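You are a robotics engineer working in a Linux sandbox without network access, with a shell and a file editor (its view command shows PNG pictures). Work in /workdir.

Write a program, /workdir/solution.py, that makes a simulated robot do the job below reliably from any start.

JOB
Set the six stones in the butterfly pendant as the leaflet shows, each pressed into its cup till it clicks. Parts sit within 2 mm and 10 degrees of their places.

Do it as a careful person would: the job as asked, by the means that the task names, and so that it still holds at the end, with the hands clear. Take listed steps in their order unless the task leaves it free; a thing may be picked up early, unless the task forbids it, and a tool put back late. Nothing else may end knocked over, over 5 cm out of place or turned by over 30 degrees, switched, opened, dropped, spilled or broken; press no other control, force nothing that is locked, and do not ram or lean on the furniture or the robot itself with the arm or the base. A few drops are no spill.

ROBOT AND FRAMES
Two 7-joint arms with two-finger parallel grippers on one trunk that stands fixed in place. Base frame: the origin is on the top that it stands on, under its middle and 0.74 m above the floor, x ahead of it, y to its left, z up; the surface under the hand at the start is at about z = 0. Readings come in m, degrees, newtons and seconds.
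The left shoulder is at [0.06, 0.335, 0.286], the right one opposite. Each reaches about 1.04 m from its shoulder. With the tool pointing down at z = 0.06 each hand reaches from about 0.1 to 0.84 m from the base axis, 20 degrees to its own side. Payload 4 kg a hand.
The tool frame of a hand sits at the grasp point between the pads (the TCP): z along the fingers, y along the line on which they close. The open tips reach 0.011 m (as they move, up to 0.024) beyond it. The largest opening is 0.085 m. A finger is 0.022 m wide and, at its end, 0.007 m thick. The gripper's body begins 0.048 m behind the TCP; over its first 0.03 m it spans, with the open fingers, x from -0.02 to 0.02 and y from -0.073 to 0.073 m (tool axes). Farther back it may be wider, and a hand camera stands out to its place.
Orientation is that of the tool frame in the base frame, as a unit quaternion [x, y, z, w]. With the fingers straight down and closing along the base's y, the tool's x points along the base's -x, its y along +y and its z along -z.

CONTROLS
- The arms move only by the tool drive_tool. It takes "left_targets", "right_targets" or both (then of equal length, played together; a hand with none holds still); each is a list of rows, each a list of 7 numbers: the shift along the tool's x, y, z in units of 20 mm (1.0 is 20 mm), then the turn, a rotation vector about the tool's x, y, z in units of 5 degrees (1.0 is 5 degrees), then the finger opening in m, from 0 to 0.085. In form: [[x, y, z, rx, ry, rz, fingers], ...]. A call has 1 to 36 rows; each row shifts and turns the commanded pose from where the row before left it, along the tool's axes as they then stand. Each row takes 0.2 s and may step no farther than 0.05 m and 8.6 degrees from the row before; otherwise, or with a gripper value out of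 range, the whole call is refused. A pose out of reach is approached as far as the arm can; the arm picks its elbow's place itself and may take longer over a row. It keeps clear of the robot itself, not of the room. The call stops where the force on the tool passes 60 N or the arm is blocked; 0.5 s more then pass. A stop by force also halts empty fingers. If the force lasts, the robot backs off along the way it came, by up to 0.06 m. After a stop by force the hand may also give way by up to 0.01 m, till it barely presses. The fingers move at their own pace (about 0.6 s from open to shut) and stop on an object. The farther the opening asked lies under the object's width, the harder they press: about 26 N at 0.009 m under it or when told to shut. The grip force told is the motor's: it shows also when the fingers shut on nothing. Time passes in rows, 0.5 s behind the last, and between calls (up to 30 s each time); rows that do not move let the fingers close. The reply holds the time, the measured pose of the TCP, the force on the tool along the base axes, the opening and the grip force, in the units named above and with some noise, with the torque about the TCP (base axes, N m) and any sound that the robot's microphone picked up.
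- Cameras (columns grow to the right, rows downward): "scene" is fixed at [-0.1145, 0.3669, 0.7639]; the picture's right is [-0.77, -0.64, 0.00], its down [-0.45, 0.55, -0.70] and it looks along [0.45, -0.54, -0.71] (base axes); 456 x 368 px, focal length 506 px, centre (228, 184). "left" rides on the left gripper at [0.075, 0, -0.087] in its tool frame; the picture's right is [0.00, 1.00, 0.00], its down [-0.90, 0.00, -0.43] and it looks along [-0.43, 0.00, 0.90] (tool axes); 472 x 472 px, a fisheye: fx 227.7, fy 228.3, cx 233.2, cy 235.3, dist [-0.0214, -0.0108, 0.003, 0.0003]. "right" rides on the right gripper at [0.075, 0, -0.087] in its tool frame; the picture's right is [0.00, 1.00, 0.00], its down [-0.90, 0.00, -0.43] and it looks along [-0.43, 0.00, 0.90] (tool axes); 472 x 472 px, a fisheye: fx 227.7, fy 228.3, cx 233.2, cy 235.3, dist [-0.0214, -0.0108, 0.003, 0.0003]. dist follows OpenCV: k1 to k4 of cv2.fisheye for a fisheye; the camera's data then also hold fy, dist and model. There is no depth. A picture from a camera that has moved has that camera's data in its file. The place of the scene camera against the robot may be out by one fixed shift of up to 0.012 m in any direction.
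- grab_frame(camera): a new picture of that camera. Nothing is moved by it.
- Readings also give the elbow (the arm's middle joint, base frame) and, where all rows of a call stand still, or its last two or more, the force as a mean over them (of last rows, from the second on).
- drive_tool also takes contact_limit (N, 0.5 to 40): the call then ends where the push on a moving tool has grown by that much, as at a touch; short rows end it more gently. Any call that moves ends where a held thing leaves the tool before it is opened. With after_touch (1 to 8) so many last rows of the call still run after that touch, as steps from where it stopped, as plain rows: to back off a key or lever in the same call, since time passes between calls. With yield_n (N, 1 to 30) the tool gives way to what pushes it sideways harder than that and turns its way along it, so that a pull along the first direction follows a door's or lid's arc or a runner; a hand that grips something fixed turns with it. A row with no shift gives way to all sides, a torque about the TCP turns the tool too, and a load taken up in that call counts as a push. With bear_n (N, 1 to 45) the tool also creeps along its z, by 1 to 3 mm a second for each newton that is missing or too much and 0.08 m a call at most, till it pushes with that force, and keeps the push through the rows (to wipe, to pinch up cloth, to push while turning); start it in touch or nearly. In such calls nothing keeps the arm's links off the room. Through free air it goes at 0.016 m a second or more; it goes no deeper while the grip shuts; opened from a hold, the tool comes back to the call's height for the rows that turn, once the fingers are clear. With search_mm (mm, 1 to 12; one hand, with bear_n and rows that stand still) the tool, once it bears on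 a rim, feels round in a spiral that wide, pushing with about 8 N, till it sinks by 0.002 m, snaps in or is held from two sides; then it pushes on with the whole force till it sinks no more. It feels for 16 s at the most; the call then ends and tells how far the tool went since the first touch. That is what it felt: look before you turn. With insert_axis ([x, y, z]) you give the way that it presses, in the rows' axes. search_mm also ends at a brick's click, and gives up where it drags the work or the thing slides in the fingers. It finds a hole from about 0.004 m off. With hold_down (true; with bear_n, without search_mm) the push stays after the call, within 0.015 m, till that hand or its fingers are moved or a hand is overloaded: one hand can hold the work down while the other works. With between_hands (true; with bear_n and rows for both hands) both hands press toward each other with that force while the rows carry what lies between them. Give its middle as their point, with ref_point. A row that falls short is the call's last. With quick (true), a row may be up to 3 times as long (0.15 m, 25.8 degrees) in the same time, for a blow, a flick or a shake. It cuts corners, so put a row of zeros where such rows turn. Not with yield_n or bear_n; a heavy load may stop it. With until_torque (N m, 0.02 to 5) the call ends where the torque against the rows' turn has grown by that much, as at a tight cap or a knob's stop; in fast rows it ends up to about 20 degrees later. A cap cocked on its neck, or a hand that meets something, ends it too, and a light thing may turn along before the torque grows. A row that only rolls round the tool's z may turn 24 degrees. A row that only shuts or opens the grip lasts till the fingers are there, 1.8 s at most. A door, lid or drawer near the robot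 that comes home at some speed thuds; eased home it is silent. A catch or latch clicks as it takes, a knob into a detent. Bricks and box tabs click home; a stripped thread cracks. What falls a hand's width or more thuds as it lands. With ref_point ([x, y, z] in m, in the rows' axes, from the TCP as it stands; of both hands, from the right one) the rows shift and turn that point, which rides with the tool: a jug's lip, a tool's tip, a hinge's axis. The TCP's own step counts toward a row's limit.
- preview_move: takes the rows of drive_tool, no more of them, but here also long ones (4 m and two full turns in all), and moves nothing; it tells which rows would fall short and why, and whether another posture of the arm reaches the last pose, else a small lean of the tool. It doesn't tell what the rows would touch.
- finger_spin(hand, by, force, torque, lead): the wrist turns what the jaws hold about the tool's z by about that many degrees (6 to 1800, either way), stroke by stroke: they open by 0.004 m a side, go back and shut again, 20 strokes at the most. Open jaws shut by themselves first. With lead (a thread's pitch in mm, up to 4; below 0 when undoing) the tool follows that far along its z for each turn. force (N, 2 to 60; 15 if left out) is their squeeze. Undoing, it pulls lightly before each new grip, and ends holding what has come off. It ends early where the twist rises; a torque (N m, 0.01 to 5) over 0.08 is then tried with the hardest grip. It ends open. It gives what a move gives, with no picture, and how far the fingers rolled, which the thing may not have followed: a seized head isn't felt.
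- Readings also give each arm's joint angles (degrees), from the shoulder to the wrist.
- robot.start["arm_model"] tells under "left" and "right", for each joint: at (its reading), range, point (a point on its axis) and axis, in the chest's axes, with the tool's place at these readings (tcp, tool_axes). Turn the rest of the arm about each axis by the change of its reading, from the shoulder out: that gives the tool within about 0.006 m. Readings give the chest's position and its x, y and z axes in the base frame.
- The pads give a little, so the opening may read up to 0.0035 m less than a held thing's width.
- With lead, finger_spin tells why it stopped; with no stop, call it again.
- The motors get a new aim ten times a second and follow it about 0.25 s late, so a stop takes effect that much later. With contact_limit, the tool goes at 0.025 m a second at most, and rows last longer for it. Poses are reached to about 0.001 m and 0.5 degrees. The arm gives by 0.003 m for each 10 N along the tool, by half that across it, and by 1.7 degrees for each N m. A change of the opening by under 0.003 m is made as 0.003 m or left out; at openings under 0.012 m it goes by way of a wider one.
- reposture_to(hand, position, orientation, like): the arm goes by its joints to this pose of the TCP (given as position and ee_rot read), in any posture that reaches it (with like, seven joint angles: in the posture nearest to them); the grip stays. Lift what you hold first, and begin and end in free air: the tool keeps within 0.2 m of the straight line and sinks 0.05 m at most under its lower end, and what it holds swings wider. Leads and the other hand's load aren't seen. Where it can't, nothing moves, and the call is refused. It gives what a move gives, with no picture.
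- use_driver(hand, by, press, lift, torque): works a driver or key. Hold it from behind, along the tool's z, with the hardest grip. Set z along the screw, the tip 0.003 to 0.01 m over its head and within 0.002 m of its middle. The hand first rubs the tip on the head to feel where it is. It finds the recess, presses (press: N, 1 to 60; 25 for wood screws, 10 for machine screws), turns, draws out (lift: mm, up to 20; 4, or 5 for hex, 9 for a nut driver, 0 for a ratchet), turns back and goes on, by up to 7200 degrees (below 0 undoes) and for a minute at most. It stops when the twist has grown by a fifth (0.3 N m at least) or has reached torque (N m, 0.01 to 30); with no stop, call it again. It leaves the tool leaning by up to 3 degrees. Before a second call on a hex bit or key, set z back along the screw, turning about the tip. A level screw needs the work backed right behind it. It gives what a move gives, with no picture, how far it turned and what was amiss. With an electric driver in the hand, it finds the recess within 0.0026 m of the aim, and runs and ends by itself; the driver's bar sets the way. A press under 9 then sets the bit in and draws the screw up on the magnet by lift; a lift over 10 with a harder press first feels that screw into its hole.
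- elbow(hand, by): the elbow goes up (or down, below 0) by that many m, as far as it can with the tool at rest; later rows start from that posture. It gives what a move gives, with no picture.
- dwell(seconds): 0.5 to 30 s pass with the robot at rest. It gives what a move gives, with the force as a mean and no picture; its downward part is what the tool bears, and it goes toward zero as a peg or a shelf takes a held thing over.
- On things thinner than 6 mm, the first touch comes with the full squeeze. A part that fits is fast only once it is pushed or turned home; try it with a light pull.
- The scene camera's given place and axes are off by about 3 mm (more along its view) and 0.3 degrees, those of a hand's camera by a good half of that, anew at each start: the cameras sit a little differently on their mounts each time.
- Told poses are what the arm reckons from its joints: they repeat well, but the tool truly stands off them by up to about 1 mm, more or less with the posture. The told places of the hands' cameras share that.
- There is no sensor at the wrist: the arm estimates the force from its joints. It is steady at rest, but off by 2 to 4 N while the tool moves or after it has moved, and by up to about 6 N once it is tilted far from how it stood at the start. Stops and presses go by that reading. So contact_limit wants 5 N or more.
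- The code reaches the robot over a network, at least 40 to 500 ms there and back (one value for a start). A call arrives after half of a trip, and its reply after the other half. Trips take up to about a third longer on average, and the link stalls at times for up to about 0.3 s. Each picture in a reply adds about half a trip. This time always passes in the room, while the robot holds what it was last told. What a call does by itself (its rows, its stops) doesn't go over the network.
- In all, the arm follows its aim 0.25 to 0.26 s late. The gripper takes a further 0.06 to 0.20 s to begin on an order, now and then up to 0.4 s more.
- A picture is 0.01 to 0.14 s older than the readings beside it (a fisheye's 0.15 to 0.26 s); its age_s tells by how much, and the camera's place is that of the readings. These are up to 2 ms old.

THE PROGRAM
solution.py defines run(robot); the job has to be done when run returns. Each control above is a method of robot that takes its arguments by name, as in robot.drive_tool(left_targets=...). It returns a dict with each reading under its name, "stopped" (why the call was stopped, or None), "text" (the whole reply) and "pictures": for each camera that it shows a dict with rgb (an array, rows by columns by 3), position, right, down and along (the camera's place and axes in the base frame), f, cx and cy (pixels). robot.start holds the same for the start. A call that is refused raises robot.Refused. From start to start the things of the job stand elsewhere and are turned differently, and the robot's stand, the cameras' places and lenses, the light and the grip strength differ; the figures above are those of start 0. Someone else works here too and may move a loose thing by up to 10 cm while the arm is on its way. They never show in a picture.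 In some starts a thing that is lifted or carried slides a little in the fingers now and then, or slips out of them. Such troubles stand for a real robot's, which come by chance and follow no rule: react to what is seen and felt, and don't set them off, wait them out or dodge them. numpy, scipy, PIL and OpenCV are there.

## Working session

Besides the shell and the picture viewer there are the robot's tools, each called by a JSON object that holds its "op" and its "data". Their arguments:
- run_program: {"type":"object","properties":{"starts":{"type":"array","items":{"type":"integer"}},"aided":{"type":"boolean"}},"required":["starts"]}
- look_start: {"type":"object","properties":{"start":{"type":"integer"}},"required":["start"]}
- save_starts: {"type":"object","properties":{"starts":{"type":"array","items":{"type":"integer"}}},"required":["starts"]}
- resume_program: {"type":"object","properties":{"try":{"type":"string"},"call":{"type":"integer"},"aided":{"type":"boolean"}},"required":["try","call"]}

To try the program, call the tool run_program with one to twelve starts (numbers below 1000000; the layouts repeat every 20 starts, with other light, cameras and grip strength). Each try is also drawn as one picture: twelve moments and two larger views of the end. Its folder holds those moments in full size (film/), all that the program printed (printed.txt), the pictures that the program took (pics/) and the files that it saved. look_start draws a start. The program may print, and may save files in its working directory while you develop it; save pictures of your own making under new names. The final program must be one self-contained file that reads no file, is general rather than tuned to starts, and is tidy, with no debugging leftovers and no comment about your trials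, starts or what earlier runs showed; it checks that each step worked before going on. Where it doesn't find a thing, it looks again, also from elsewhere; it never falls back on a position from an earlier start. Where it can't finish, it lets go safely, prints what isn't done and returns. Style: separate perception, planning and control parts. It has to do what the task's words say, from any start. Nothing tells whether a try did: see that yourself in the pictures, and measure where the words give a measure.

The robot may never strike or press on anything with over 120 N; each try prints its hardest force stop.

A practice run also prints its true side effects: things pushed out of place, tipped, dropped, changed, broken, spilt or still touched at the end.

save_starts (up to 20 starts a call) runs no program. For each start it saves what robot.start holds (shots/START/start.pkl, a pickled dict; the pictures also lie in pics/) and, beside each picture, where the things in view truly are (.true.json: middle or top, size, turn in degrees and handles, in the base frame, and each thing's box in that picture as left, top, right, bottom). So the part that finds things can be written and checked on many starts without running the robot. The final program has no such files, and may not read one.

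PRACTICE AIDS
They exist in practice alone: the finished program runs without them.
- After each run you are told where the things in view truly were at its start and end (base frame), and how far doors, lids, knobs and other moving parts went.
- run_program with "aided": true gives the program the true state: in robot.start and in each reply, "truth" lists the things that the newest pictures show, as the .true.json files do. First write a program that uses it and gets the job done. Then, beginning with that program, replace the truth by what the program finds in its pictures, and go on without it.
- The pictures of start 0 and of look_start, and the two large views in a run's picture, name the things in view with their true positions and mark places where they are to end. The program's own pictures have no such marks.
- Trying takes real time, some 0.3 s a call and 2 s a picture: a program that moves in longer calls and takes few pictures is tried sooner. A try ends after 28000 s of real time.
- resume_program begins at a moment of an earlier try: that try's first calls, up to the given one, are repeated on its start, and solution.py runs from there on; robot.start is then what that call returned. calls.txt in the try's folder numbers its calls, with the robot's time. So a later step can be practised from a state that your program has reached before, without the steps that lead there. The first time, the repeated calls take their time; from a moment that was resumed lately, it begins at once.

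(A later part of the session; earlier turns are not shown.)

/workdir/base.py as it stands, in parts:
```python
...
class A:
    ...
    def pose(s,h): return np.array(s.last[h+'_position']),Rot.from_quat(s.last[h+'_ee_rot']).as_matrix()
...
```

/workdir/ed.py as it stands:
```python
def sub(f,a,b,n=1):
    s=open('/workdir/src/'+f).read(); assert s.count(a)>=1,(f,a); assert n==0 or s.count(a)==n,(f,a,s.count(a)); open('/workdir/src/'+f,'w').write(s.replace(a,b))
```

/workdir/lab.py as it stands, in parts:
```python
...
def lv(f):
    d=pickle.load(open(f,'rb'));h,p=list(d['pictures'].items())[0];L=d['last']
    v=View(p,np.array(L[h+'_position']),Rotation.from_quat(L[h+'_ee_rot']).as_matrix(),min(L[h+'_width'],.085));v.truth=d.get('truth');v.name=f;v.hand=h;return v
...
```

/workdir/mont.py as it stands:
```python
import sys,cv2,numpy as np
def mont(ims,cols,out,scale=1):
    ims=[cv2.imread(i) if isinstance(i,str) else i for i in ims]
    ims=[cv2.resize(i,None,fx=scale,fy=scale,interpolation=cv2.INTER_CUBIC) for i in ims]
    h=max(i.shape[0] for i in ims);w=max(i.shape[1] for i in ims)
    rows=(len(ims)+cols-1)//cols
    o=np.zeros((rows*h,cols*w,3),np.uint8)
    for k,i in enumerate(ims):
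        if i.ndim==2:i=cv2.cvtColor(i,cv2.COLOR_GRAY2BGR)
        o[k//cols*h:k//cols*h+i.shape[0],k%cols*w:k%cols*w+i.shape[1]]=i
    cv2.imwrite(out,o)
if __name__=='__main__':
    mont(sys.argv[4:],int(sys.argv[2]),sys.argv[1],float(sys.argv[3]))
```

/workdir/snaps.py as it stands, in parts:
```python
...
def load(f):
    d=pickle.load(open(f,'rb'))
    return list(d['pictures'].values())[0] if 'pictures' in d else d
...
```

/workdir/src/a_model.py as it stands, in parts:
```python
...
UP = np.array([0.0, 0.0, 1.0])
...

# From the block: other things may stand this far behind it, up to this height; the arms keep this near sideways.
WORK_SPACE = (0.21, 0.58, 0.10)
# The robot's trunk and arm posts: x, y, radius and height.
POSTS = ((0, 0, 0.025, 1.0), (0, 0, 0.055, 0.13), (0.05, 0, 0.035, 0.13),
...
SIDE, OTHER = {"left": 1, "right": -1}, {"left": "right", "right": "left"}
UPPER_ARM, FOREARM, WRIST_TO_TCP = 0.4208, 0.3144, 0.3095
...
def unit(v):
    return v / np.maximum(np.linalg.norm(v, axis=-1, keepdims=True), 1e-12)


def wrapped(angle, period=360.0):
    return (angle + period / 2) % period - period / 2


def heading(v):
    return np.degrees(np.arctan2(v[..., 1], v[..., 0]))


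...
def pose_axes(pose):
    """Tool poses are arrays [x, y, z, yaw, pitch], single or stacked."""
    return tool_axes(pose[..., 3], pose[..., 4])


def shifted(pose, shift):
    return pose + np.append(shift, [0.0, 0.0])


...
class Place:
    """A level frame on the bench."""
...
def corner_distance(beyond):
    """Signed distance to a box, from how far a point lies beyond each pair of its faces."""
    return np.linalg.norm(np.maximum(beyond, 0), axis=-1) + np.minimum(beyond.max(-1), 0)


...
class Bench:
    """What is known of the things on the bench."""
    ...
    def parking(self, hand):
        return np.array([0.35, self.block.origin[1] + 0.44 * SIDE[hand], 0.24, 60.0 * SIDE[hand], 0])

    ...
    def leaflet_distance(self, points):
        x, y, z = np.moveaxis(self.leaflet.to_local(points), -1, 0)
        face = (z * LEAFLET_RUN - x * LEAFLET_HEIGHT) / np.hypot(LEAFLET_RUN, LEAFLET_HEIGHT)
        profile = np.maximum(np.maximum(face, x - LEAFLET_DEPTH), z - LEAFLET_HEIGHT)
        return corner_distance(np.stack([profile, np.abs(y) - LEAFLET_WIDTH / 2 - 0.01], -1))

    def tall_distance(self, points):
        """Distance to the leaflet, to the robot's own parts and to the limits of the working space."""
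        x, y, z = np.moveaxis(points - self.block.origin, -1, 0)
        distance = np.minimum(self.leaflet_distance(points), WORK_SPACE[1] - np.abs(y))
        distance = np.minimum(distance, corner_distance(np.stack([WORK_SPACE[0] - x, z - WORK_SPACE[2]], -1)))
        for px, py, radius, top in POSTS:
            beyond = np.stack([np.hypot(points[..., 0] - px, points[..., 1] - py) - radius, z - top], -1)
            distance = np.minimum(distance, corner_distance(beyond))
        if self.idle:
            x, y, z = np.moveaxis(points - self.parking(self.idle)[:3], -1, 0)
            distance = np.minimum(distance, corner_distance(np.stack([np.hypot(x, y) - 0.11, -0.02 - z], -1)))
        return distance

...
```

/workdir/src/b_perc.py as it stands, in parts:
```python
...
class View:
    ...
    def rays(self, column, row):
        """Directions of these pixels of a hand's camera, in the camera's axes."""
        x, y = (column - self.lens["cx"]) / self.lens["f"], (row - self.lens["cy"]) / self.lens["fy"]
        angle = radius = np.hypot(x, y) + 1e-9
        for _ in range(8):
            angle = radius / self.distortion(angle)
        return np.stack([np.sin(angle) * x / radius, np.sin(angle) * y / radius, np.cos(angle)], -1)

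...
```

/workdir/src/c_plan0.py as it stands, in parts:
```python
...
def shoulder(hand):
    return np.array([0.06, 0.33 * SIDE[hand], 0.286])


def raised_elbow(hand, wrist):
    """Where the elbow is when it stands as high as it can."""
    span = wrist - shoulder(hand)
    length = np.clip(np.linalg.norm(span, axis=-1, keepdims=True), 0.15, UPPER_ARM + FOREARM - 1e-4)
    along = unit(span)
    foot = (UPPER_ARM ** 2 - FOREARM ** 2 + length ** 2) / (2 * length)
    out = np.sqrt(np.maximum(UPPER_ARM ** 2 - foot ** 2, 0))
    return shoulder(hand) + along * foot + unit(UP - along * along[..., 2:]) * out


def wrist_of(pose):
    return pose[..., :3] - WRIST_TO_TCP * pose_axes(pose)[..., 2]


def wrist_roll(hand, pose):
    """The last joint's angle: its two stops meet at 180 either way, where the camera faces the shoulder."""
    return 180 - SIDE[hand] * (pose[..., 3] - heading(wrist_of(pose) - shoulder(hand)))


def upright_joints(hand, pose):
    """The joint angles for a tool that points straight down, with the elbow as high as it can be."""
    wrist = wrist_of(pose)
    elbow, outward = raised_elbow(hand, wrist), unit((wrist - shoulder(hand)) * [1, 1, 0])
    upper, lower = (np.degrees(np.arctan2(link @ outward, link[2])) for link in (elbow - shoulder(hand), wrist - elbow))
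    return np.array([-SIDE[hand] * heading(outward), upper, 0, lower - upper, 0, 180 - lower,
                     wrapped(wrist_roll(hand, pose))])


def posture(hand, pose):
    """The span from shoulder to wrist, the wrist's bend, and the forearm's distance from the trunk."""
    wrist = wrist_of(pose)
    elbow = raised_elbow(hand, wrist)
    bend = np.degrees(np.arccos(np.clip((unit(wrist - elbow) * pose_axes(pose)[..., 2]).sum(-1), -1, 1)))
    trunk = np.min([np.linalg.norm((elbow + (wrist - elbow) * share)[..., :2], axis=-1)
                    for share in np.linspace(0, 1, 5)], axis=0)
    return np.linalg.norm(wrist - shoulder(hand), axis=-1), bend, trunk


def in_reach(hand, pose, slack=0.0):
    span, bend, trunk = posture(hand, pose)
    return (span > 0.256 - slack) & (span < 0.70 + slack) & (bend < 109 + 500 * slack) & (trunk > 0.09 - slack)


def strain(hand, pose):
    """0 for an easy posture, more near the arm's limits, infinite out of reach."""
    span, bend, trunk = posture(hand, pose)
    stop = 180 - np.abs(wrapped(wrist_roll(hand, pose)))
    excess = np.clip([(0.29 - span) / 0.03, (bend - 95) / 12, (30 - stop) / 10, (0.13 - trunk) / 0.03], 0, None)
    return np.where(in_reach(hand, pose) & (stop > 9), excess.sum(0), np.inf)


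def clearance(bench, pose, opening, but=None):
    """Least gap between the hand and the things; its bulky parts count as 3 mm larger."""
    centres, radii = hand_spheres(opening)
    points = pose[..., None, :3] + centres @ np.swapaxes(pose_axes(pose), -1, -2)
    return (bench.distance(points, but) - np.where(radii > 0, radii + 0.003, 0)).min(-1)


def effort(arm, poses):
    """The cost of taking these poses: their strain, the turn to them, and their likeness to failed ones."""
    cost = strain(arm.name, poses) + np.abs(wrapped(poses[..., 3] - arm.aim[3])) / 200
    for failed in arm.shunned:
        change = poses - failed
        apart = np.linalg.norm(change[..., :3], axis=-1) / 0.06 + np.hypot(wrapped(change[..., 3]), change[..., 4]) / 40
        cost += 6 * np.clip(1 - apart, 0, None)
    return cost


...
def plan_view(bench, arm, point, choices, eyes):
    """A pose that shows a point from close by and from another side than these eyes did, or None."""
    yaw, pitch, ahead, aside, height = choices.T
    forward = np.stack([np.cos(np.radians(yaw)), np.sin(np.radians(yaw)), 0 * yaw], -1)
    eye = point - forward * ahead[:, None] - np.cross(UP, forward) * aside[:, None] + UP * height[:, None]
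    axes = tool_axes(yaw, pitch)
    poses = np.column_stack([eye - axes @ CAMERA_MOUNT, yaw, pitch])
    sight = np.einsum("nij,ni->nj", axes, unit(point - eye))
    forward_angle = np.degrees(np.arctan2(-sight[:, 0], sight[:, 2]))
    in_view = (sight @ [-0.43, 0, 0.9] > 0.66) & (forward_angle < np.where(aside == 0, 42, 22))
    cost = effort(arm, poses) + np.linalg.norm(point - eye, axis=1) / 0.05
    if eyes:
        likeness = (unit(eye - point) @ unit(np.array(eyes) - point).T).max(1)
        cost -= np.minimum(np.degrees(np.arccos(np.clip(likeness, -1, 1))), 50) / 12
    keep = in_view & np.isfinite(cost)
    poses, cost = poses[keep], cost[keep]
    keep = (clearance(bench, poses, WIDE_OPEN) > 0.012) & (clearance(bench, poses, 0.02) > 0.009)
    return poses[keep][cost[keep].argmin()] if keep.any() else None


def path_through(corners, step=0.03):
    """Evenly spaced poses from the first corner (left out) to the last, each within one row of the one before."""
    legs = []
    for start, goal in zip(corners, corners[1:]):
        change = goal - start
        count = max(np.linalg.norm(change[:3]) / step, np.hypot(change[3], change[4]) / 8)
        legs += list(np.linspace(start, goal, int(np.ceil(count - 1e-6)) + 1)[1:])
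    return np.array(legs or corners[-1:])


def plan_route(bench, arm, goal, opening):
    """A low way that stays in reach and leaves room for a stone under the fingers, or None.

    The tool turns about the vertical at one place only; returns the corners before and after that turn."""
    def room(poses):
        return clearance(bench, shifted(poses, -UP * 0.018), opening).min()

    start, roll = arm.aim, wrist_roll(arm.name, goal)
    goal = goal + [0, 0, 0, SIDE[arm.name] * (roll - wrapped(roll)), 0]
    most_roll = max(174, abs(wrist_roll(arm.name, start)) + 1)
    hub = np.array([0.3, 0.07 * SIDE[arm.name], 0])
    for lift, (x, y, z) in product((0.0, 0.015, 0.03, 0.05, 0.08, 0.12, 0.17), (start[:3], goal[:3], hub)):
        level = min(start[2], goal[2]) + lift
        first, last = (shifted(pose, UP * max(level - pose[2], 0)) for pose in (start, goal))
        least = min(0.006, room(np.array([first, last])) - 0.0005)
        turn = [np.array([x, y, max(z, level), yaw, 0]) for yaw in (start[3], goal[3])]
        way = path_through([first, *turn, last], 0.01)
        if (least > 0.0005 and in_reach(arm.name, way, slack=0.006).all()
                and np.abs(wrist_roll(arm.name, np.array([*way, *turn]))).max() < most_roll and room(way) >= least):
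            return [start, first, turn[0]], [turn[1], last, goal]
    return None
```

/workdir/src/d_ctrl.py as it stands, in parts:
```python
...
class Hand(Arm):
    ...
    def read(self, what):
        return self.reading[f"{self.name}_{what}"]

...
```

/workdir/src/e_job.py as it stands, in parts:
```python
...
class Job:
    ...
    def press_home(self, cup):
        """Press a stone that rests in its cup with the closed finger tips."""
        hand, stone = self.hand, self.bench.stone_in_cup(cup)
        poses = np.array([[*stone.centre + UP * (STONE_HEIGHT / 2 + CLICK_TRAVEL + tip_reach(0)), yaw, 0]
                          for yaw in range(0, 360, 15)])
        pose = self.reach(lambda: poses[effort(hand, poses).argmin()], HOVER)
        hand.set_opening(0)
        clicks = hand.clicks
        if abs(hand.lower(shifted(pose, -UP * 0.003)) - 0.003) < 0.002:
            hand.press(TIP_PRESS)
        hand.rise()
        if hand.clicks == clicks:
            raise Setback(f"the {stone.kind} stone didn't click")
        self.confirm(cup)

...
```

View /workdir/v/a.png

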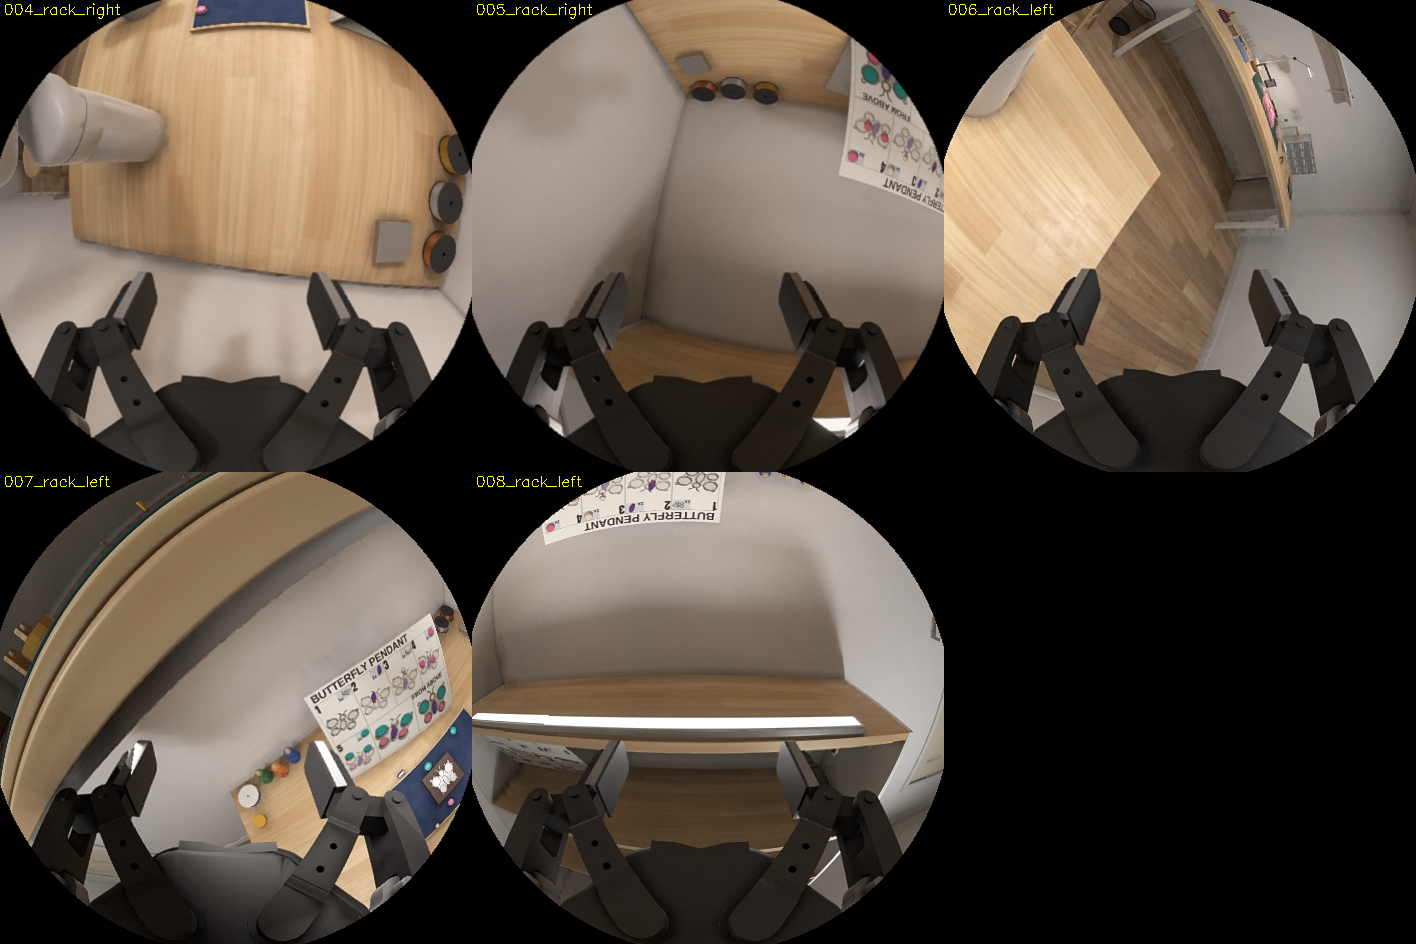

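```bash
cd /workdir && cat > t16.py <<'EOF'
from lab import *
v=lv('runs/013_start13/snap_008_rack_left.pkl');print(v.eye)
g=v.lens['rgb'][:,233].astype(int)
for r in range(196,300,2):
    d=v.rays(np.array(233.),np.array(float(r)))@v.axes
    print(r,g[r],'x at z=.68/.655/.64: %.3f %.3f %.3f'%tuple(v.eye[0]+(z-v.eye[2])/d[2]*d[0] for z in(.68,.655,.64)),'z at x=.64: %.3f'%(v.eye[2]+(.64-v.eye[0])/d[0]*d[2]))
v=lv('runs/013_start13/snap_004_rack_right.pkl')
for c,r in((75,238),(200,265),(300,278),(438,288)):
    d=v.rays(np.array(float(c)),np.array(float(r)))@v.axes;print(v.eye-d*v.eye[2]/d[2])
EOF
python3 t16.py
```

```text
[0.0519 0.2505 0.4741]
196 [98 84 72] x at z=.68/.655/.64: 0.791 0.701 0.647 z at x=.64: 0.638
198 [90 77 66] x at z=.68/.655/.64: 0.766 0.680 0.628 z at x=.64: 0.644
200 [87 73 62] x at z=.68/.655/.64: 0.744 0.660 0.609 z at x=.64: 0.649
202 [86 68 54] x at z=.68/.655/.64: 0.722 0.641 0.592 z at x=.64: 0.655
204 [104  79  57] x at z=.68/.655/.64: 0.702 0.623 0.575 z at x=.64: 0.660
206 [108  82  57] x at z=.68/.655/.64: 0.682 0.606 0.560 z at x=.64: 0.666
208 [115  88  61] x at z=.68/.655/.64: 0.664 0.590 0.545 z at x=.64: 0.672
210 [120  93  65] x at z=.68/.655/.64: 0.647 0.575 0.531 z at x=.64: 0.678
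212 [126  96  69] x at z=.68/.655/.64: 0.630 0.560 0.518 z at x=.64: 0.683
214 [124  95  67] x at z=.68/.655/.64: 0.615 0.546 0.505 z at x=.64: 0.689
216 [120  92  64] x at z=.68/.655/.64: 0.600 0.533 0.493 z at x=.64: 0.695
218 [117  90  61] x at z=.68/.655/.64: 0.585 0.521 0.482 z at x=.64: 0.701
220 [115  86  57] x at z=.68/.655/.64: 0.572 0.509 0.471 z at x=.64: 0.707
222 [116  86  58] x at z=.68/.655/.64: 0.559 0.497 0.460 z at x=.64: 0.713
224 [115  86  59] x at z=.68/.655/.64: 0.546 0.486 0.450 z at x=.64: 0.719
226 [117  90  62] x at z=.68/.655/.64: 0.534 0.476 0.441 z at x=.64: 0.725
228 [118  91  63] x at z=.68/.655/.64: 0.523 0.466 0.431 z at x=.64: 0.731
230 [118  90  63] x at z=.68/.655/.64: 0.512 0.456 0.423 z at x=.64: 0.737
232 [123  95  67] x at z=.68/.655/.64: 0.501 0.447 0.414 z at x=.64: 0.744
234 [119  92  66] x at z=.68/.655/.64: 0.491 0.438 0.406 z at x=.64: 0.750
236 [118  89  63] x at z=.68/.655/.64: 0.481 0.429 0.398 z at x=.64: 0.756
238 [120  93  67] x at z=.68/.655/.64: 0.472 0.421 0.390 z at x=.64: 0.762
240 [122  97  70] x at z=.68/.655/.64: 0.463 0.413 0.383 z at x=.64: 0.769
242 [124 100  75] x at z=.68/.655/.64: 0.454 0.405 0.376 z at x=.64: 0.775
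244 [114  93  73] x at z=.68/.655/.64: 0.445 0.398 0.369 z at x=.64: 0.782
246 [255 255 255] x at z=.68/.655/.64: 0.437 0.390 0.362 z at x=.64: 0.788
248 [255 255 255] x at z=.68/.655/.64: 0.429 0.383 0.356 z at x=.64: 0.795
250 [255 255 255] x at z=.68/.655/.64: 0.421 0.376 0.350 z at x=.64: 0.802
252 [255 255 255] x at z=.68/.655/.64: 0.414 0.370 0.344 z at x=.64: 0.809
254 [255 255 255] x at z=.68/.655/.64: 0.407 0.364 0.338 z at x=.64: 0.816
256 [210 206 198] x at z=.68/.655/.64: 0.400 0.357 0.332 z at x=.64: 0.822
258 [123 115 106] x at z=.68/.655/.64: 0.393 0.351 0.326 z at x=.64: 0.829
260 [95 88 80] x at z=.68/.655/.64: 0.386 0.345 0.321 z at x=.64: 0.837
262 [92 85 77] x at z=.68/.655/.64: 0.380 0.340 0.316 z at x=.64: 0.844
264 [89 80 72] x at z=.68/.655/.64: 0.373 0.334 0.311 z at x=.64: 0.851
266 [78 63 49] x at z=.68/.655/.64: 0.367 0.329 0.306 z at x=.64: 0.858
268 [75 57 41] x at z=.68/.655/.64: 0.361 0.324 0.301 z at x=.64: 0.866
270 [112  90  67] x at z=.68/.655/.64: 0.355 0.319 0.296 z at x=.64: 0.873
272 [158 132 102] x at z=.68/.655/.64: 0.350 0.314 0.292 z at x=.64: 0.881
274 [153 126  96] x at z=.68/.655/.64: 0.344 0.309 0.287 z at x=.64: 0.888
276 [150 123  94] x at z=.68/.655/.64: 0.339 0.304 0.283 z at x=.64: 0.896
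278 [146 119  91] x at z=.68/.655/.64: 0.334 0.299 0.279 z at x=.64: 0.904
280 [150 131 106] x at z=.68/.655/.64: 0.328 0.295 0.275 z at x=.64: 0.912
282 [72 62 51] x at z=.68/.655/.64: 0.323 0.290 0.271 z at x=.64: 0.920
284 [74 69 64] x at z=.68/.655/.64: 0.319 0.286 0.267 z at x=.64: 0.928
286 [75 69 64] x at z=.68/.655/.64: 0.314 0.282 0.263 z at x=.64: 0.937
288 [72 68 61] x at z=.68/.655/.64: 0.309 0.278 0.259 z at x=.64: 0.945
290 [70 65 60] x at z=.68/.655/.64: 0.304 0.274 0.255 z at x=.64: 0.954
292 [65 59 54] x at z=.68/.655/.64: 0.300 0.270 0.252 z at x=.64: 0.962
294 [64 59 53] x at z=.68/.655/.64: 0.296 0.266 0.248 z at x=.64: 0.971
296 [58 51 45] x at z=.68/.655/.64: 0.291 0.262 0.245 z at x=.64: 0.980
298 [46 35 25] x at z=.68/.655/.64: 0.287 0.259 0.241 z at x=.64: 0.989
[-0.1493 -0.5411  0.    ]
[ 0.1733 -0.5464  0.    ]
[ 0.3401 -0.5444  0.    ]
[ 0.6403 -0.5428  0.    ]
```

```bash
cd /workdir && grep -n -B7 -A1 'left the tool' runs/012_start18/log.txt | grep -v 'truth\|SETBACK\|snap' | cut -c1-230; echo; grep -n -m1 -B22 'came up without' runs/012_start6/log.txt | cut -c1-260; echo; grep -m1 -B3 -A8 '^take purple' runs/012_start17/log.txt | cut -c1-260
```

```text
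98-take pearl r at [153.0, -74.8, 6.0] tilt 90 yaw/pitch [189.0, 0.0] put 72 along -5.0 skew 0 cost 14.3
100-hover refit pearl all 89 [-0.0, -0.1, 0.0] single 96 [-0.0, -0.5, 0.0]
101-  t161 drive r p[157.7, -74.2, 27.5] w18.0 g0 F[0.6, -0.7, 1.3] j[70, 31, 1, 139, -4, 10, -56] ez0.65
102-  t162 drive r p[157.7, -74.2, 27.5] w11.5 g25 F[0.5, -0.7, 1.1] j[70, 31, 1, 139, -4, 10, -56] ez0.65
103-  t163 drive r p[157.8, -74.1, 67.6] w11.5 g25 F[1.3, 0.2, -0.3] j[71, 23, 2, 137, -3, 20, -57] ez0.67
104-== put_down t=163
105:  t165 drive r p[239.5, -160.5, 147.7] w0.0 g20 F[-1.1, -0.2, -0.3] j[53, 7, 11, 135, -3, 38, -31] ez0.70 heard: thud stopped in row 8 (right hand): the held thing left the tool; the commanded pose is now the measured one
107-== survey t=165
--
209-  t316 drive r p[279.8, -202.5, 150.6] w12.0 g24 F[1.9, -0.4, 3.0] j[-50, 46, -19, 140, -51, 53, 174] ez0.58 the right upper arm leant on something, up to 63 N hardest press of base, trunk or arm so far: 61 N stops so far: 7 s
211-== put_down t=316
212-  t318 drive r p[279.0, -202.6, 151.7] w12.0 g24 F[1.8, -0.2, 1.0] j[-44, 24, -28, 143, -50, 42, 152] ez0.67 hardest press of base, trunk or arm so far: 61 N stops so far: 7
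213-  t319 drive r p[279.8, -202.4, 151.0] w12.0 g25 F[0.3, 0.6, 0.3] j[-15, 8, -20, 140, -34, 36, 114] ez0.70 hardest press of base, trunk or arm so far: 61 N stops so far: 7
214-  t321 drive r p[279.7, -202.1, 150.7] w12.0 g25 F[1.3, 0.2, 0.9] j[21, 8, -10, 133, 2, 39, 58] ez0.70 hardest press of base, trunk or arm so far: 61 N stops so far: 7
215-  t322 repos r p[279.4, -202.2, 150.7] w12.0 g25 F[-0.2, 0.6, 1.7] j[26, 7, -4, 133, 0, 39, 60] ez0.70 hardest press of base, trunk or arm so far: 61 N stops so far: 7
216:  t323 drive r p[279.2, -202.3, 150.8] w0.0 g18 F[0.6, -0.6, 2.2] j[-1, 6, -8, 140, -31, 36, 108] ez0.70 heard: thud hardest press of base, trunk or arm so far: 61 N stops so far: 7 stopped in row 3 (right hand): the held thin
218-== survey t=323

33-  t73 drive r p[373.9, 36.0, 75.0] w85.3 g0 F[0.1, 1.3, 0.3] j[49, 39, -1, 97, 1, 43, 10] ez0.61
34-  t77 repos r p[374.5, 35.5, 74.1] w85.3 g0 F[-1.0, -0.1, -1.3] j[49, 39, 1, 98, -1, 43, -48] ez0.61
35-  t79 drive r p[337.2, 39.9, 59.5] w85.3 g0 F[0.2, 0.4, -0.9] j[37, 51, -9, 83, -11, 66, -37] ez0.55
36-  snap 10 examinepurple
37-  t83 drive r p[338.1, 39.7, 75.1] w85.3 g0 F[-1.2, 1.3, -1.8] j[54, 37, 1, 101, -1, 41, -52] ez0.62
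38-  t89 repos r p[336.6, 39.8, 74.1] w85.3 g0 F[0.0, 0.8, 0.0] j[54, 37, 2, 102, -1, 41, -142] ez0.62
39-  t91 drive r p[351.2, 175.3, 59.2] w85.3 g0 F[-2.0, 0.2, -1.5] j[42, 45, -16, 100, -15, 18, -128] ez0.59
40-  snap 11 examinepurple
41-spotted [('purple', [411.5, 99.1, 16.5], 0)] [('purple', [0.41, 0.104, 0.019], 0.63, 'purple', 0.67)]
42-truth [('purp', [0.412, 0.099, 0.017], 0), ('crea', [0.203, -0.213, 0.006], 90), ('teal', [0.416, -0.116, 0.017], 0), ('teal', [0.403, 0.181, 0.006], 180), ('pink', [0.256, -0.127, 0.017], 0), ('pink', [0.279, -0.236, 0.017], 0)]
43-== approach t=93
44-  t96 drive r p[351.3, 174.8, 59.4] w18.0 g0 F[-2.0, 0.4, -1.4] j[42, 45, -16, 100, -15, 18, -128] ez0.59
45-  t98 drive r p[351.1, 174.7, 59.4] w18.0 g0 F[0.4, 0.7, -1.2] j[62, 51, 4, 75, -4, 54, -147] ez0.55
46-  t100 repos r p[352.2, 174.4, 59.2] w18.0 g0 F[0.1, 0.3, -1.1] j[60, 51, 1, 75, 0, 54, -120] ez0.55
47-  t102 drive r p[411.2, 98.7, 80.8] w18.0 g0 F[0.7, 0.2, -0.4] j[51, 46, 0, 81, 0, 53, -111] ez0.58
48-== take t=102
49-take purple r at [411.5, 99.1, 16.5] tilt 0 yaw/pitch [119.4, 0.0] put None along 0.0 skew 0 cost 1.6
50-  snap 12 takepurple
51-hover refit purple all 192 [-0.1, 0.0, -0.0] single 244 [-0.4, 0.1, -0.0]
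52-  t106 drive r p[411.4, 99.1, 40.5] w18.0 g0 F[0.2, -0.6, -0.2] j[51, 49, 1, 82, -1, 48, -111] ez0.56
53-  t108 drive r p[413.5, 100.7, 45.7] w0.0 g35 F[0.9, 0.8, 0.5] j[51, 49, 1, 82, -1, 48, -111] ez0.56 stopped in row 1 (right hand): the held thing left the tool; the commanded pose is now the measured one
54-  t110 drive r p[413.7, 100.6, 85.6] w0.0 g34 F[-0.2, -0.5, -0.3] j[51, 46, 1, 80, -1, 54, -110] ez0.58
55:SETBACK take the fingers came up without the purple stone

  t151 drive r p[307.4, 246.3, 79.2] w34.4 g0 F[-0.2, -1.2, 0.7] j[68, 55, 2, 62, -2, 64, -96] ez0.53
  t158 repos r p[307.7, 246.2, 78.5] w34.4 g0 F[-0.3, -0.7, -0.6] j[66, 55, -2, 61, 2, 64, 19] ez0.53
== take t=158
take purple r at [307.4, 246.5, 17.8] tilt 14 yaw/pitch [267.2, 0.0] put -12 along 0.0 skew 1 cost 11.9
  snap 12 takepurple
hover refit purple all 155 [-0.1, -0.1, -0.0] single 191 [-1.0, -0.1, 0.0]
  t163 drive r p[307.0, 245.9, 38.6] w34.4 g0 F[-0.6, -0.5, 0.5] j[66, 58, -2, 63, 2, 59, 19] ez0.51
  t165 drive r p[306.9, 245.7, 38.6] w28.0 g33 F[-0.9, -0.3, 0.9] j[66, 58, -2, 63, 2, 59, 19] ez0.51
  t166 drive r p[307.1, 246.5, 78.8] w28.0 g33 F[0.0, -1.4, -0.1] j[66, 55, -2, 61, 2, 64, 19] ez0.53
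== put_down t=166
  t168 repos r p[306.7, 246.8, 78.4] w28.0 g33 F[-0.5, -1.1, -0.2] j[66, 55, -1, 61, 1, 64, 22] ez0.53
  t170 drive r p[280.7, 208.9, 77.6] w28.0 g33 F[0.4, 0.9, 0.6] j[70, 58, 1, 57, 4, 77, 19] ez0.51
```

```bash
cd /workdir && grep -h 'preview' runs/01[0-2]*/log.txt | cut -c1-200 | sort | uniq -c | sort -rn | head; cat > t17.py <<'EOF'
from lab import *
import json
for n in range(20):
    s=pickle.load(open(f'shots/{n}/start.pkl','rb'));T={}
    for f in glob.glob(f'shots/{n}/pics/*.true.json'):
        j=json.load(open(f));j=j if isinstance(j,list) else j.get('things',j)
        for t in j: T[t['name']]=t
    B=np.array(T['blue project board']['centre'])
    print(n,B[:2],T['blue project board']['yaw'],[(np.array(T[k]['centre'])-B)[:2].round(3).tolist() for k in('brass wire reel','blue thread cone') if k in T][:1],*[(h[0],np.round(s[h+'_position'],2).tolist(),np.round(s[h+'_elbow'],2).tolist()) for h in('left','right')])
EOF
python3 t17.py
```

```text
0 [ 0.28  -0.015] -90.0 [[0.365, -0.38]] ('l', [0.34, 0.15, 0.3], [0.11, 0.33, 0.7]) ('r', [0.47, -0.27, 0.24], [0.24, -0.47, 0.64])
1 [0.23  0.035] -90.0 [[0.365, -0.38]] ('l', [0.3, 0.23, 0.28], [0.04, 0.37, 0.7]) ('r', [0.37, -0.06, 0.24], [0.18, -0.27, 0.69])
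2 [0.33  0.035] -90.0 [] ('l', [0.33, 0.18, 0.37], [0.06, 0.34, 0.71]) ('r', [0.36, -0.1, 0.33], [0.14, -0.31, 0.7])
3 [ 0.28  -0.015] -90.0 [[0.377, 0.32]] ('l', [0.44, 0.12, 0.24], [0.23, 0.33, 0.67]) ('r', [0.33, -0.18, 0.32], [0.06, -0.33, 0.71])
4 [0.33  0.085] -90.0 [] ('l', [0.36, 0.51, 0.37], [0.1, 0.34, 0.7]) ('r', [0.37, 0.05, 0.24], [0.19, -0.18, 0.66])
5 [ 0.28  -0.015] -90.0 [] ('l', [0.31, 0.22, 0.33], [0.09, 0.44, 0.69]) ('r', [0.44, -0.14, 0.24], [0.23, -0.34, 0.67])
6 [ 0.33  -0.065] -90.0 [[0.365, -0.38]] ('l', [0.44, 0.14, 0.28], [0.21, 0.33, 0.68]) ('r', [0.48, -0.26, 0.26], [0.24, -0.46, 0.64])
7 [ 0.28  -0.115] -90.0 [[0.365, -0.38]] ('l', [0.44, 0.13, 0.24], [0.23, 0.32, 0.67]) ('r', [0.46, -0.28, 0.29], [0.3, -0.55, 0.56])
8 [0.33  0.085] -90.0 [[0.365, -0.38]] ('l', [0.41, 0.35, 0.28], [0.2, 0.58, 0.6]) ('r', [0.46, -0.03, 0.24], [0.24, -0.23, 0.65])
9 [0.33  0.035] -90.0 [] ('l', [0.36, 0.11, 0.37], [0.12, 0.32, 0.7]) ('r', [0.34, -0.15, 0.37], [0.09, -0.33, 0.71])
10 [0.23  0.085] -90.0 [[0.377, 0.32]] ('l', [0.39, 0.49, 0.29], [0.12, 0.64, 0.56]) ('r', [0.37, 0.05, 0.24], [0.19, -0.18, 0.66])
11 [0.33  0.035] -90.0 [[0.377, 0.32]] ('l', [0.54, 0.3, 0.24], [0.3, 0.5, 0.58]) ('r', [0.37, -0.09, 0.34], [0.14, -0.3, 0.7])
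12 [ 0.28  -0.065] -90.0 [[0.365, -0.38]] ('l', [0.38, 0.03, 0.27], [0.17, 0.24, 0.68]) ('r', [0.55, -0.45, 0.24], [0.3, -0.27, 0.62])
13 [0.23  0.085] -90.0 [[0.365, -0.38]] ('l', [0.4, 0.37, 0.27], [0.22, 0.11, 0.61]) ('r', [0.37, -0.07, 0.24], [0.17, -0.27, 0.69])
14 [ 0.33  -0.065] -90.0 [] ('l', [0.36, 0.1, 0.35], [0.13, 0.31, 0.7]) ('r', [0.37, -0.27, 0.35], [0.14, -0.07, 0.6])
15 [ 0.23  -0.065] -90.0 [] ('l', [0.38, -0.02, 0.24], [0.23, 0.23, 0.66]) ('r', [0.28, -0.26, 0.37], [-0.02, -0.17, 0.66])
16 [0.28  0.035] -90.0 [[0.365, -0.38]] ('l', [0.45, 0.11, 0.24], [0.23, 0.3, 0.67]) ('r', [0.49, -0.24, 0.24], [0.27, -0.45, 0.63])
17 [0.28  0.035] -90.0 [] ('l', [0.31, 0.34, 0.36], [0.05, 0.16, 0.67]) ('r', [0.38, -0.01, 0.24], [0.18, -0.22, 0.67])
18 [ 0.28  -0.015] -90.0 [[0.365, -0.38]] ('l', [0.5, 0.32, 0.24], [0.24, 0.48, 0.63]) ('r', [0.44, -0.13, 0.27], [0.15, -0.21, 0.68])
19 [0.28  0.035] -90.0 [] ('l', [0.31, 0.21, 0.35], [0.04, 0.36, 0.71]) ('r', [0.37, -0.06, 0.27], [0.17, -0.27, 0.69])
```

```bash
cd /workdir && python3 - <<'EOF'
from ed import sub
s=open('src/c_plan0.py').read()
a=s.index('def raised_elbow'); b=s.index('def clearance')
s=s[:a]+'''def wrist_of(pose):
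    return pose[..., :3] - WRIST_TO_TCP * pose_axes(pose)[..., 2]


def elbow_of(bench, hand, wrist):
    """Where the elbow is kept: as high as it can be, but swung inward and down where it nears the rack."""
    span = wrist - shoulder(hand)
    length = np.clip(np.linalg.norm(span, axis=-1, keepdims=True), 0.15, UPPER_ARM + FOREARM - 1e-4)
    along = unit(span)
    foot = (UPPER_ARM ** 2 - FOREARM ** 2 + length ** 2) / (2 * length)
    middle = shoulder(hand) + along * foot
    upward = unit(UP - along * along[..., 2:]) * np.sqrt(np.maximum(UPPER_ARM ** 2 - foot ** 2, 0))
    swing = np.radians(60) * np.clip((0.12 - bench.rack_distance(middle + upward)[..., None]) / 0.07, 0, 1)
    return middle + upward * np.cos(swing) + SIDE[hand] * np.cross(along, upward) * np.sin(swing)


def angle_about(axis, start, end):
    return np.degrees(np.arctan2((np.cross(start, end) * axis).sum(-1), (start * end).sum(-1)))


def arm_joints(bench, hand, pose):
    """The joint angles for a pose. The last one follows the yaw, also beyond its two stops, which
    meet at 180 either way, where the camera faces the shoulder."""
    tool, wrist = pose_axes(pose), wrist_of(pose)
    elbow = elbow_of(bench, hand, wrist)
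    links = [UP, unit(elbow - shoulder(hand)), unit(wrist - elbow), tool[..., 2]]
    upper, middle, lower = (unit(np.cross(inner, outer)) for inner, outer in zip(links, links[1:]))
    hinges = [np.array([0, 1, 0]), upper * np.sign((upper * middle).sum(-1, keepdims=True)), middle, lower,
              -tool[..., 1]]
    joints = np.zeros((*pose.shape[:-1], 7))
    joints[..., 0::2] = -SIDE[hand] * np.stack(list(map(angle_about, links, hinges, hinges[1:])), -1) * [1, -1, -1, -1]
    joints[..., 1::2] = np.stack(list(map(angle_about, hinges[1:], links, links[1:])), -1)
    roll = 180 - SIDE[hand] * (pose[..., 3] - heading(wrist - shoulder(hand)))
    joints[..., 6] = roll + wrapped(joints[..., 6] - roll)
    return joints


def leeway(bench, hand, pose):
    """How far the arm keeps from each of its limits: 0 at the limit, 1 or more where it is at ease."""
    wrist, joints = wrist_of(pose), arm_joints(bench, hand, pose)
    span = np.linalg.norm(wrist - shoulder(hand), axis=-1)
    forearm = np.linspace(elbow_of(bench, hand, wrist), wrist, 6)
    return np.stack([(span - 0.256) / 0.034, (0.705 - span) / 0.01, (130 - np.abs(joints[..., 4])) / 60,
                     (109 - joints[..., 5]) / 14, (170 - np.abs(wrapped(joints[..., 6]))) / 20,
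                     (np.linalg.norm(forearm[..., :2], axis=-1).min(0) - 0.09) / 0.04,
                     (np.minimum(bench.rack_distance(forearm), bench.wall_distance(forearm)).min(0) - 0.08) / 0.01], -1)


'''+s[b:]
a=s.index('def effort'); b=s.index('    for failed in arm.shunned')
s=s[:a]+'''def effort(bench, arm, poses):
    """The cost of taking these poses: their strain, the turn to them, and their likeness to failed ones."""
    room = leeway(bench, arm.name, poses)
    cost = np.where(room > 0, 1.5 * np.clip(1 - room, 0, None), np.inf).sum(-1)
    cost += np.abs(wrapped(poses[..., 3] - arm.aim[3])) / 200
'''+s[b:]
a=s.index('def path_through')
s=s[:a]+'''def path_through(corners, step=0.03):
    """Evenly spaced poses from the first corner (left out) to the last; a degree counts as 4 mm."""
    legs = []
    for start, goal in zip(corners, corners[1:]):
        change = goal - start
        length = max(np.linalg.norm(change[:3]), 0.004 * np.hypot(change[3], change[4]))
        legs += list(np.linspace(start, goal, int(np.ceil(length / step - 1e-6)) + 1)[1:])
    return np.array(legs or corners[-1:])


def waypoints(bench, hand, corners):
    """Poses on the lines between corners, so near each other that moves by the joints keep to those lines."""
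    poses = []
    for start, goal in zip(corners, corners[1:]):
        if np.abs(goal - start).max() > 1e-6:
            way = path_through([start, goal], 0.004)
            turned = np.abs(np.diff(arm_joints(bench, hand, np.array([start, *way]))[:, :6], axis=0)).max(1).cumsum()
            marks = np.linspace(0, turned[-1], 2 + int(turned[-1] // 13))[1:-1]
            poses += [*way[np.unique(np.searchsorted(turned[:-2], marks))], goal]
    return poses


def plan_route(bench, arm, goal, opening):
    """The waypoints of a low way that stays in reach and leaves room for a stone under the fingers, or None.

    The tool turns about the vertical at one place only, and upright."""
    def room(poses):
        return clearance(bench, shifted(poses, -UP * 0.018), opening).min()

    start = arm.aim
    start_roll, goal_roll = arm_joints(bench, arm.name, np.array([start, goal]))[:, 6]
    goal = goal + [0, 0, 0, SIDE[arm.name] * (goal_roll - wrapped(goal_roll)), 0]
    least_leeway = np.minimum(leeway(bench, arm.name, start) - 0.05, -0.2)
    hub = np.array([bench.block.origin[0] + 0.02, 0.07 * SIDE[arm.name], 0])
    for lift, (x, y, z) in product((0.0, 0.015, 0.03, 0.05, 0.08, 0.12, 0.17), (start[:3], goal[:3], hub)):
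        level = min(start[2], goal[2]) + lift
        first, last = (shifted(pose, UP * max(level - pose[2], 0)) for pose in (start, goal))
        least_room = min(0.006, room(np.array([first, last])) - 0.0005)
        corners = [start, first, *(np.array([x, y, max(z, level), yaw, 0]) for yaw in (start[3], goal[3])), last, goal]
        way = path_through(corners, 0.01)
        if (least_room > 0.0005 and (leeway(bench, arm.name, way) > least_leeway).all()
                and np.abs(arm_joints(bench, arm.name, way)[:, 6]).max() < max(174, abs(start_roll) + 1)
                and room(path_through(corners[1:-1], 0.01)) >= least_room):
            return waypoints(bench, arm.name, corners)
    return None
'''
open('src/c_plan0.py','w').write(s)
sub('c_plan0.py','effort(arm, poses) +','effort(bench, arm, poses) +')
sub('c_plan1.py','effort(arm, poses)','effort(bench, arm, poses)',3)
sub('e_job.py','effort(hand, poses)','effort(self.bench, hand, poses)')
sub('a_model.py','''# From the block: other things may stand this far behind it, up to this height; the arms keep this near sideways.
WORK_SPACE = (0.21, 0.58, 0.10)
''','''# The workplace, from the block: odds and ends stand behind the leaflet's foot, a rack hangs over
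# the bench, and a wall may be at either end.
CLUTTER_BEHIND, CLUTTER_TOP = 0.21, 0.10
RACK_BEHIND, RACK_UNDERSIDE = 0.085, 0.635
WALL_ASIDE = 0.63
''')
sub('a_model.py','''    def tall_distance(self, points):
        """Distance to the leaflet, to the robot's own parts and to the limits of the working space."""
        x, y, z = np.moveaxis(points - self.block.origin, -1, 0)
        distance = np.minimum(self.leaflet_distance(points), WORK_SPACE[1] - np.abs(y))
        distance = np.minimum(distance, corner_distance(np.stack([WORK_SPACE[0] - x, z - WORK_SPACE[2]], -1)))
''','''    def rack_distance(self, points):
        return corner_distance([self.block.origin[0] + RACK_BEHIND, RACK_UNDERSIDE] - points[..., ::2])

    def wall_distance(self, points):
        return WALL_ASIDE - np.abs(points[..., 1] - self.block.origin[1])

    def tall_distance(self, points):
        """Distance to the leaflet, to the things around the working space and to the robot's own parts."""
        x, _, z = np.moveaxis(points - self.block.origin, -1, 0)
        distance = np.minimum(self.leaflet_distance(points), self.wall_distance(points) - 0.05)
        distance = np.minimum(distance, corner_distance(np.stack([CLUTTER_BEHIND - x, z - CLUTTER_TOP], -1)))
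''')
sub('b_perc3.py','WORK_SPACE[0]','CLUTTER_BEHIND')
sub('a_model.py','np.array([0.35, self.block.origin[1] + 0.44 * SIDE[hand], 0.24, 60.0 * SIDE[hand], 0])','np.array([*self.block.origin + [0.04, 0.44 * SIDE[hand], 0.24], 60.0 * SIDE[hand], 0])')
EOF
cat > t18.py <<'EOF'
from lab import *
s=pickle.load(open('shots/13/start.pkl','rb'))
def fk(h,q):
    m=s['arm_model'][h];P=np.array(m['point']+[m['tcp']]);A=np.array(m['axis']);T=np.array(m['tool_axes'])
    for i in range(7):
        R=Rotation.from_rotvec(A[i]*np.radians(q[i]-m['at'][i])).as_matrix()
        P[i+1:]=(P[i+1:]-P[i])@R.T+P[i];A[i+1:]=A[i+1:]@R.T;T=T@R.T
    return P[-1]+[0,0,.2858],T.T,P[3]+[0,0,.2858]
b=Bench(Place(np.array([.235,.085,0]),0),Place(np.array([.39,.085,0]),0))
for h in SIDE:
  for p in([.3,0,.03,20,0],[.34,.3*SIDE[h],.03,100*SIDE[h],0],[.25,.1,.03,70,60],[.25,-.1,.03,200,-30],b.parking(h)):
    p=np.array(p,float);q=arm_joints(b,h,p);t,T,e=fk(h,q)
    print(h,p,q.round(),((t-p[:3])*1e3).round(),np.degrees(Rotation.from_matrix(T.T@pose_axes(p)).magnitude()).round(1),e.round(3),elbow_of(b,h,wrist_of(p)).round(3),leeway(b,h,p).round(1))
EOF
python3 t18.py
```

```text
left [ 0.3   0.    0.03 20.    0.  ] [ 65.  39.  15. 114. -20.  30. 125.] [ 0. -3. -2.] 0.0 [0.179 0.091 0.611] [0.173 0.09  0.613] [ 4.6 29.3  1.8  5.7  2.3  2.6  6.4]
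left [  0.34   0.3    0.03 100.     0.  ] [ 54.  61.  78. 137. -77.  61. 156.] [ 11.   0. -11.] 0.0 [0.285 0.037 0.487] [0.275 0.033 0.493] [ 0.9 41.8  0.9  3.4  0.7  4.7  6.9]
left [ 0.25  0.1   0.03 70.   60.  ] [ -4.  61.   0. 135. -75.  55. 198.] [ 0. -1. -0.] 0.0 [0.428 0.364 0.487] [0.429 0.359 0.487] [ 1.3 40.5  0.9  3.9  0.4 10.   6.8]
left [  0.25  -0.1    0.03 200.   -30.  ] [ 67.  54.  30.  95. -57.  68. -26.] [ 2. -3. -5.] 0.0 [0.202 0.017 0.529] [0.195 0.017 0.532] [ 7.3 20.   1.2  3.   7.2  2.7  8.2]
left [ 0.275  0.525  0.24  60.     0.   ] [-42.   2.   0. 118.  -0.  60. 162.] [ 1. -1. -0.] 0.0 [0.07  0.346 0.706] [0.073 0.342 0.706] [ 4.  31.3  2.2  3.5  0.4  6.5  1.7]
right [ 0.3   0.    0.03 20.    0.  ] [ 65.  39.  15. 114. -20.  30. 165.] [ 0.  3. -2.] 0.0 [ 0.179 -0.091  0.611] [ 0.173 -0.09   0.613] [ 4.6 29.3  1.8  5.7  0.3  2.6  6.4]
right [   0.34   -0.3     0.03 -100.      0.  ] [ 54.  61.  78. 137. -77.  61. 156.] [ 11.  -0. -11.] 0.0 [ 0.285 -0.037  0.487] [ 0.275 -0.033  0.493] [ 0.9 41.8  0.9  3.4  0.7  4.7  6.9]
right [ 0.25  0.1   0.03 70.   60.  ] [ 68.  97.  -0.   2.   3. 141. 184.] [-5. -8.  1.] 0.0 [0.224 0.054 0.235] [0.219 0.056 0.235] [14.4 -4.   2.1 -2.3 -0.3  3.4 28.3]
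right [  0.25  -0.1    0.03 200.   -30.  ] [ 76.  62.  59. 108. -51.  80. 391.] [  6.   4. -10.] 0.0 [0.161 0.032 0.476] [0.152 0.032 0.481] [ 5.4 26.6  1.3  2.1  7.   1.6 14.5]
right [  0.275  -0.355   0.24  -60.      0.   ] [ -7.  -8.   0. 127.   0.  61. 127.] [ 0.  1. -0.] 0.0 [ 0.002 -0.329  0.703] [ 0.002 -0.323  0.703] [ 2.5 36.4  2.2  3.4  2.2  5.8  1.7]
```

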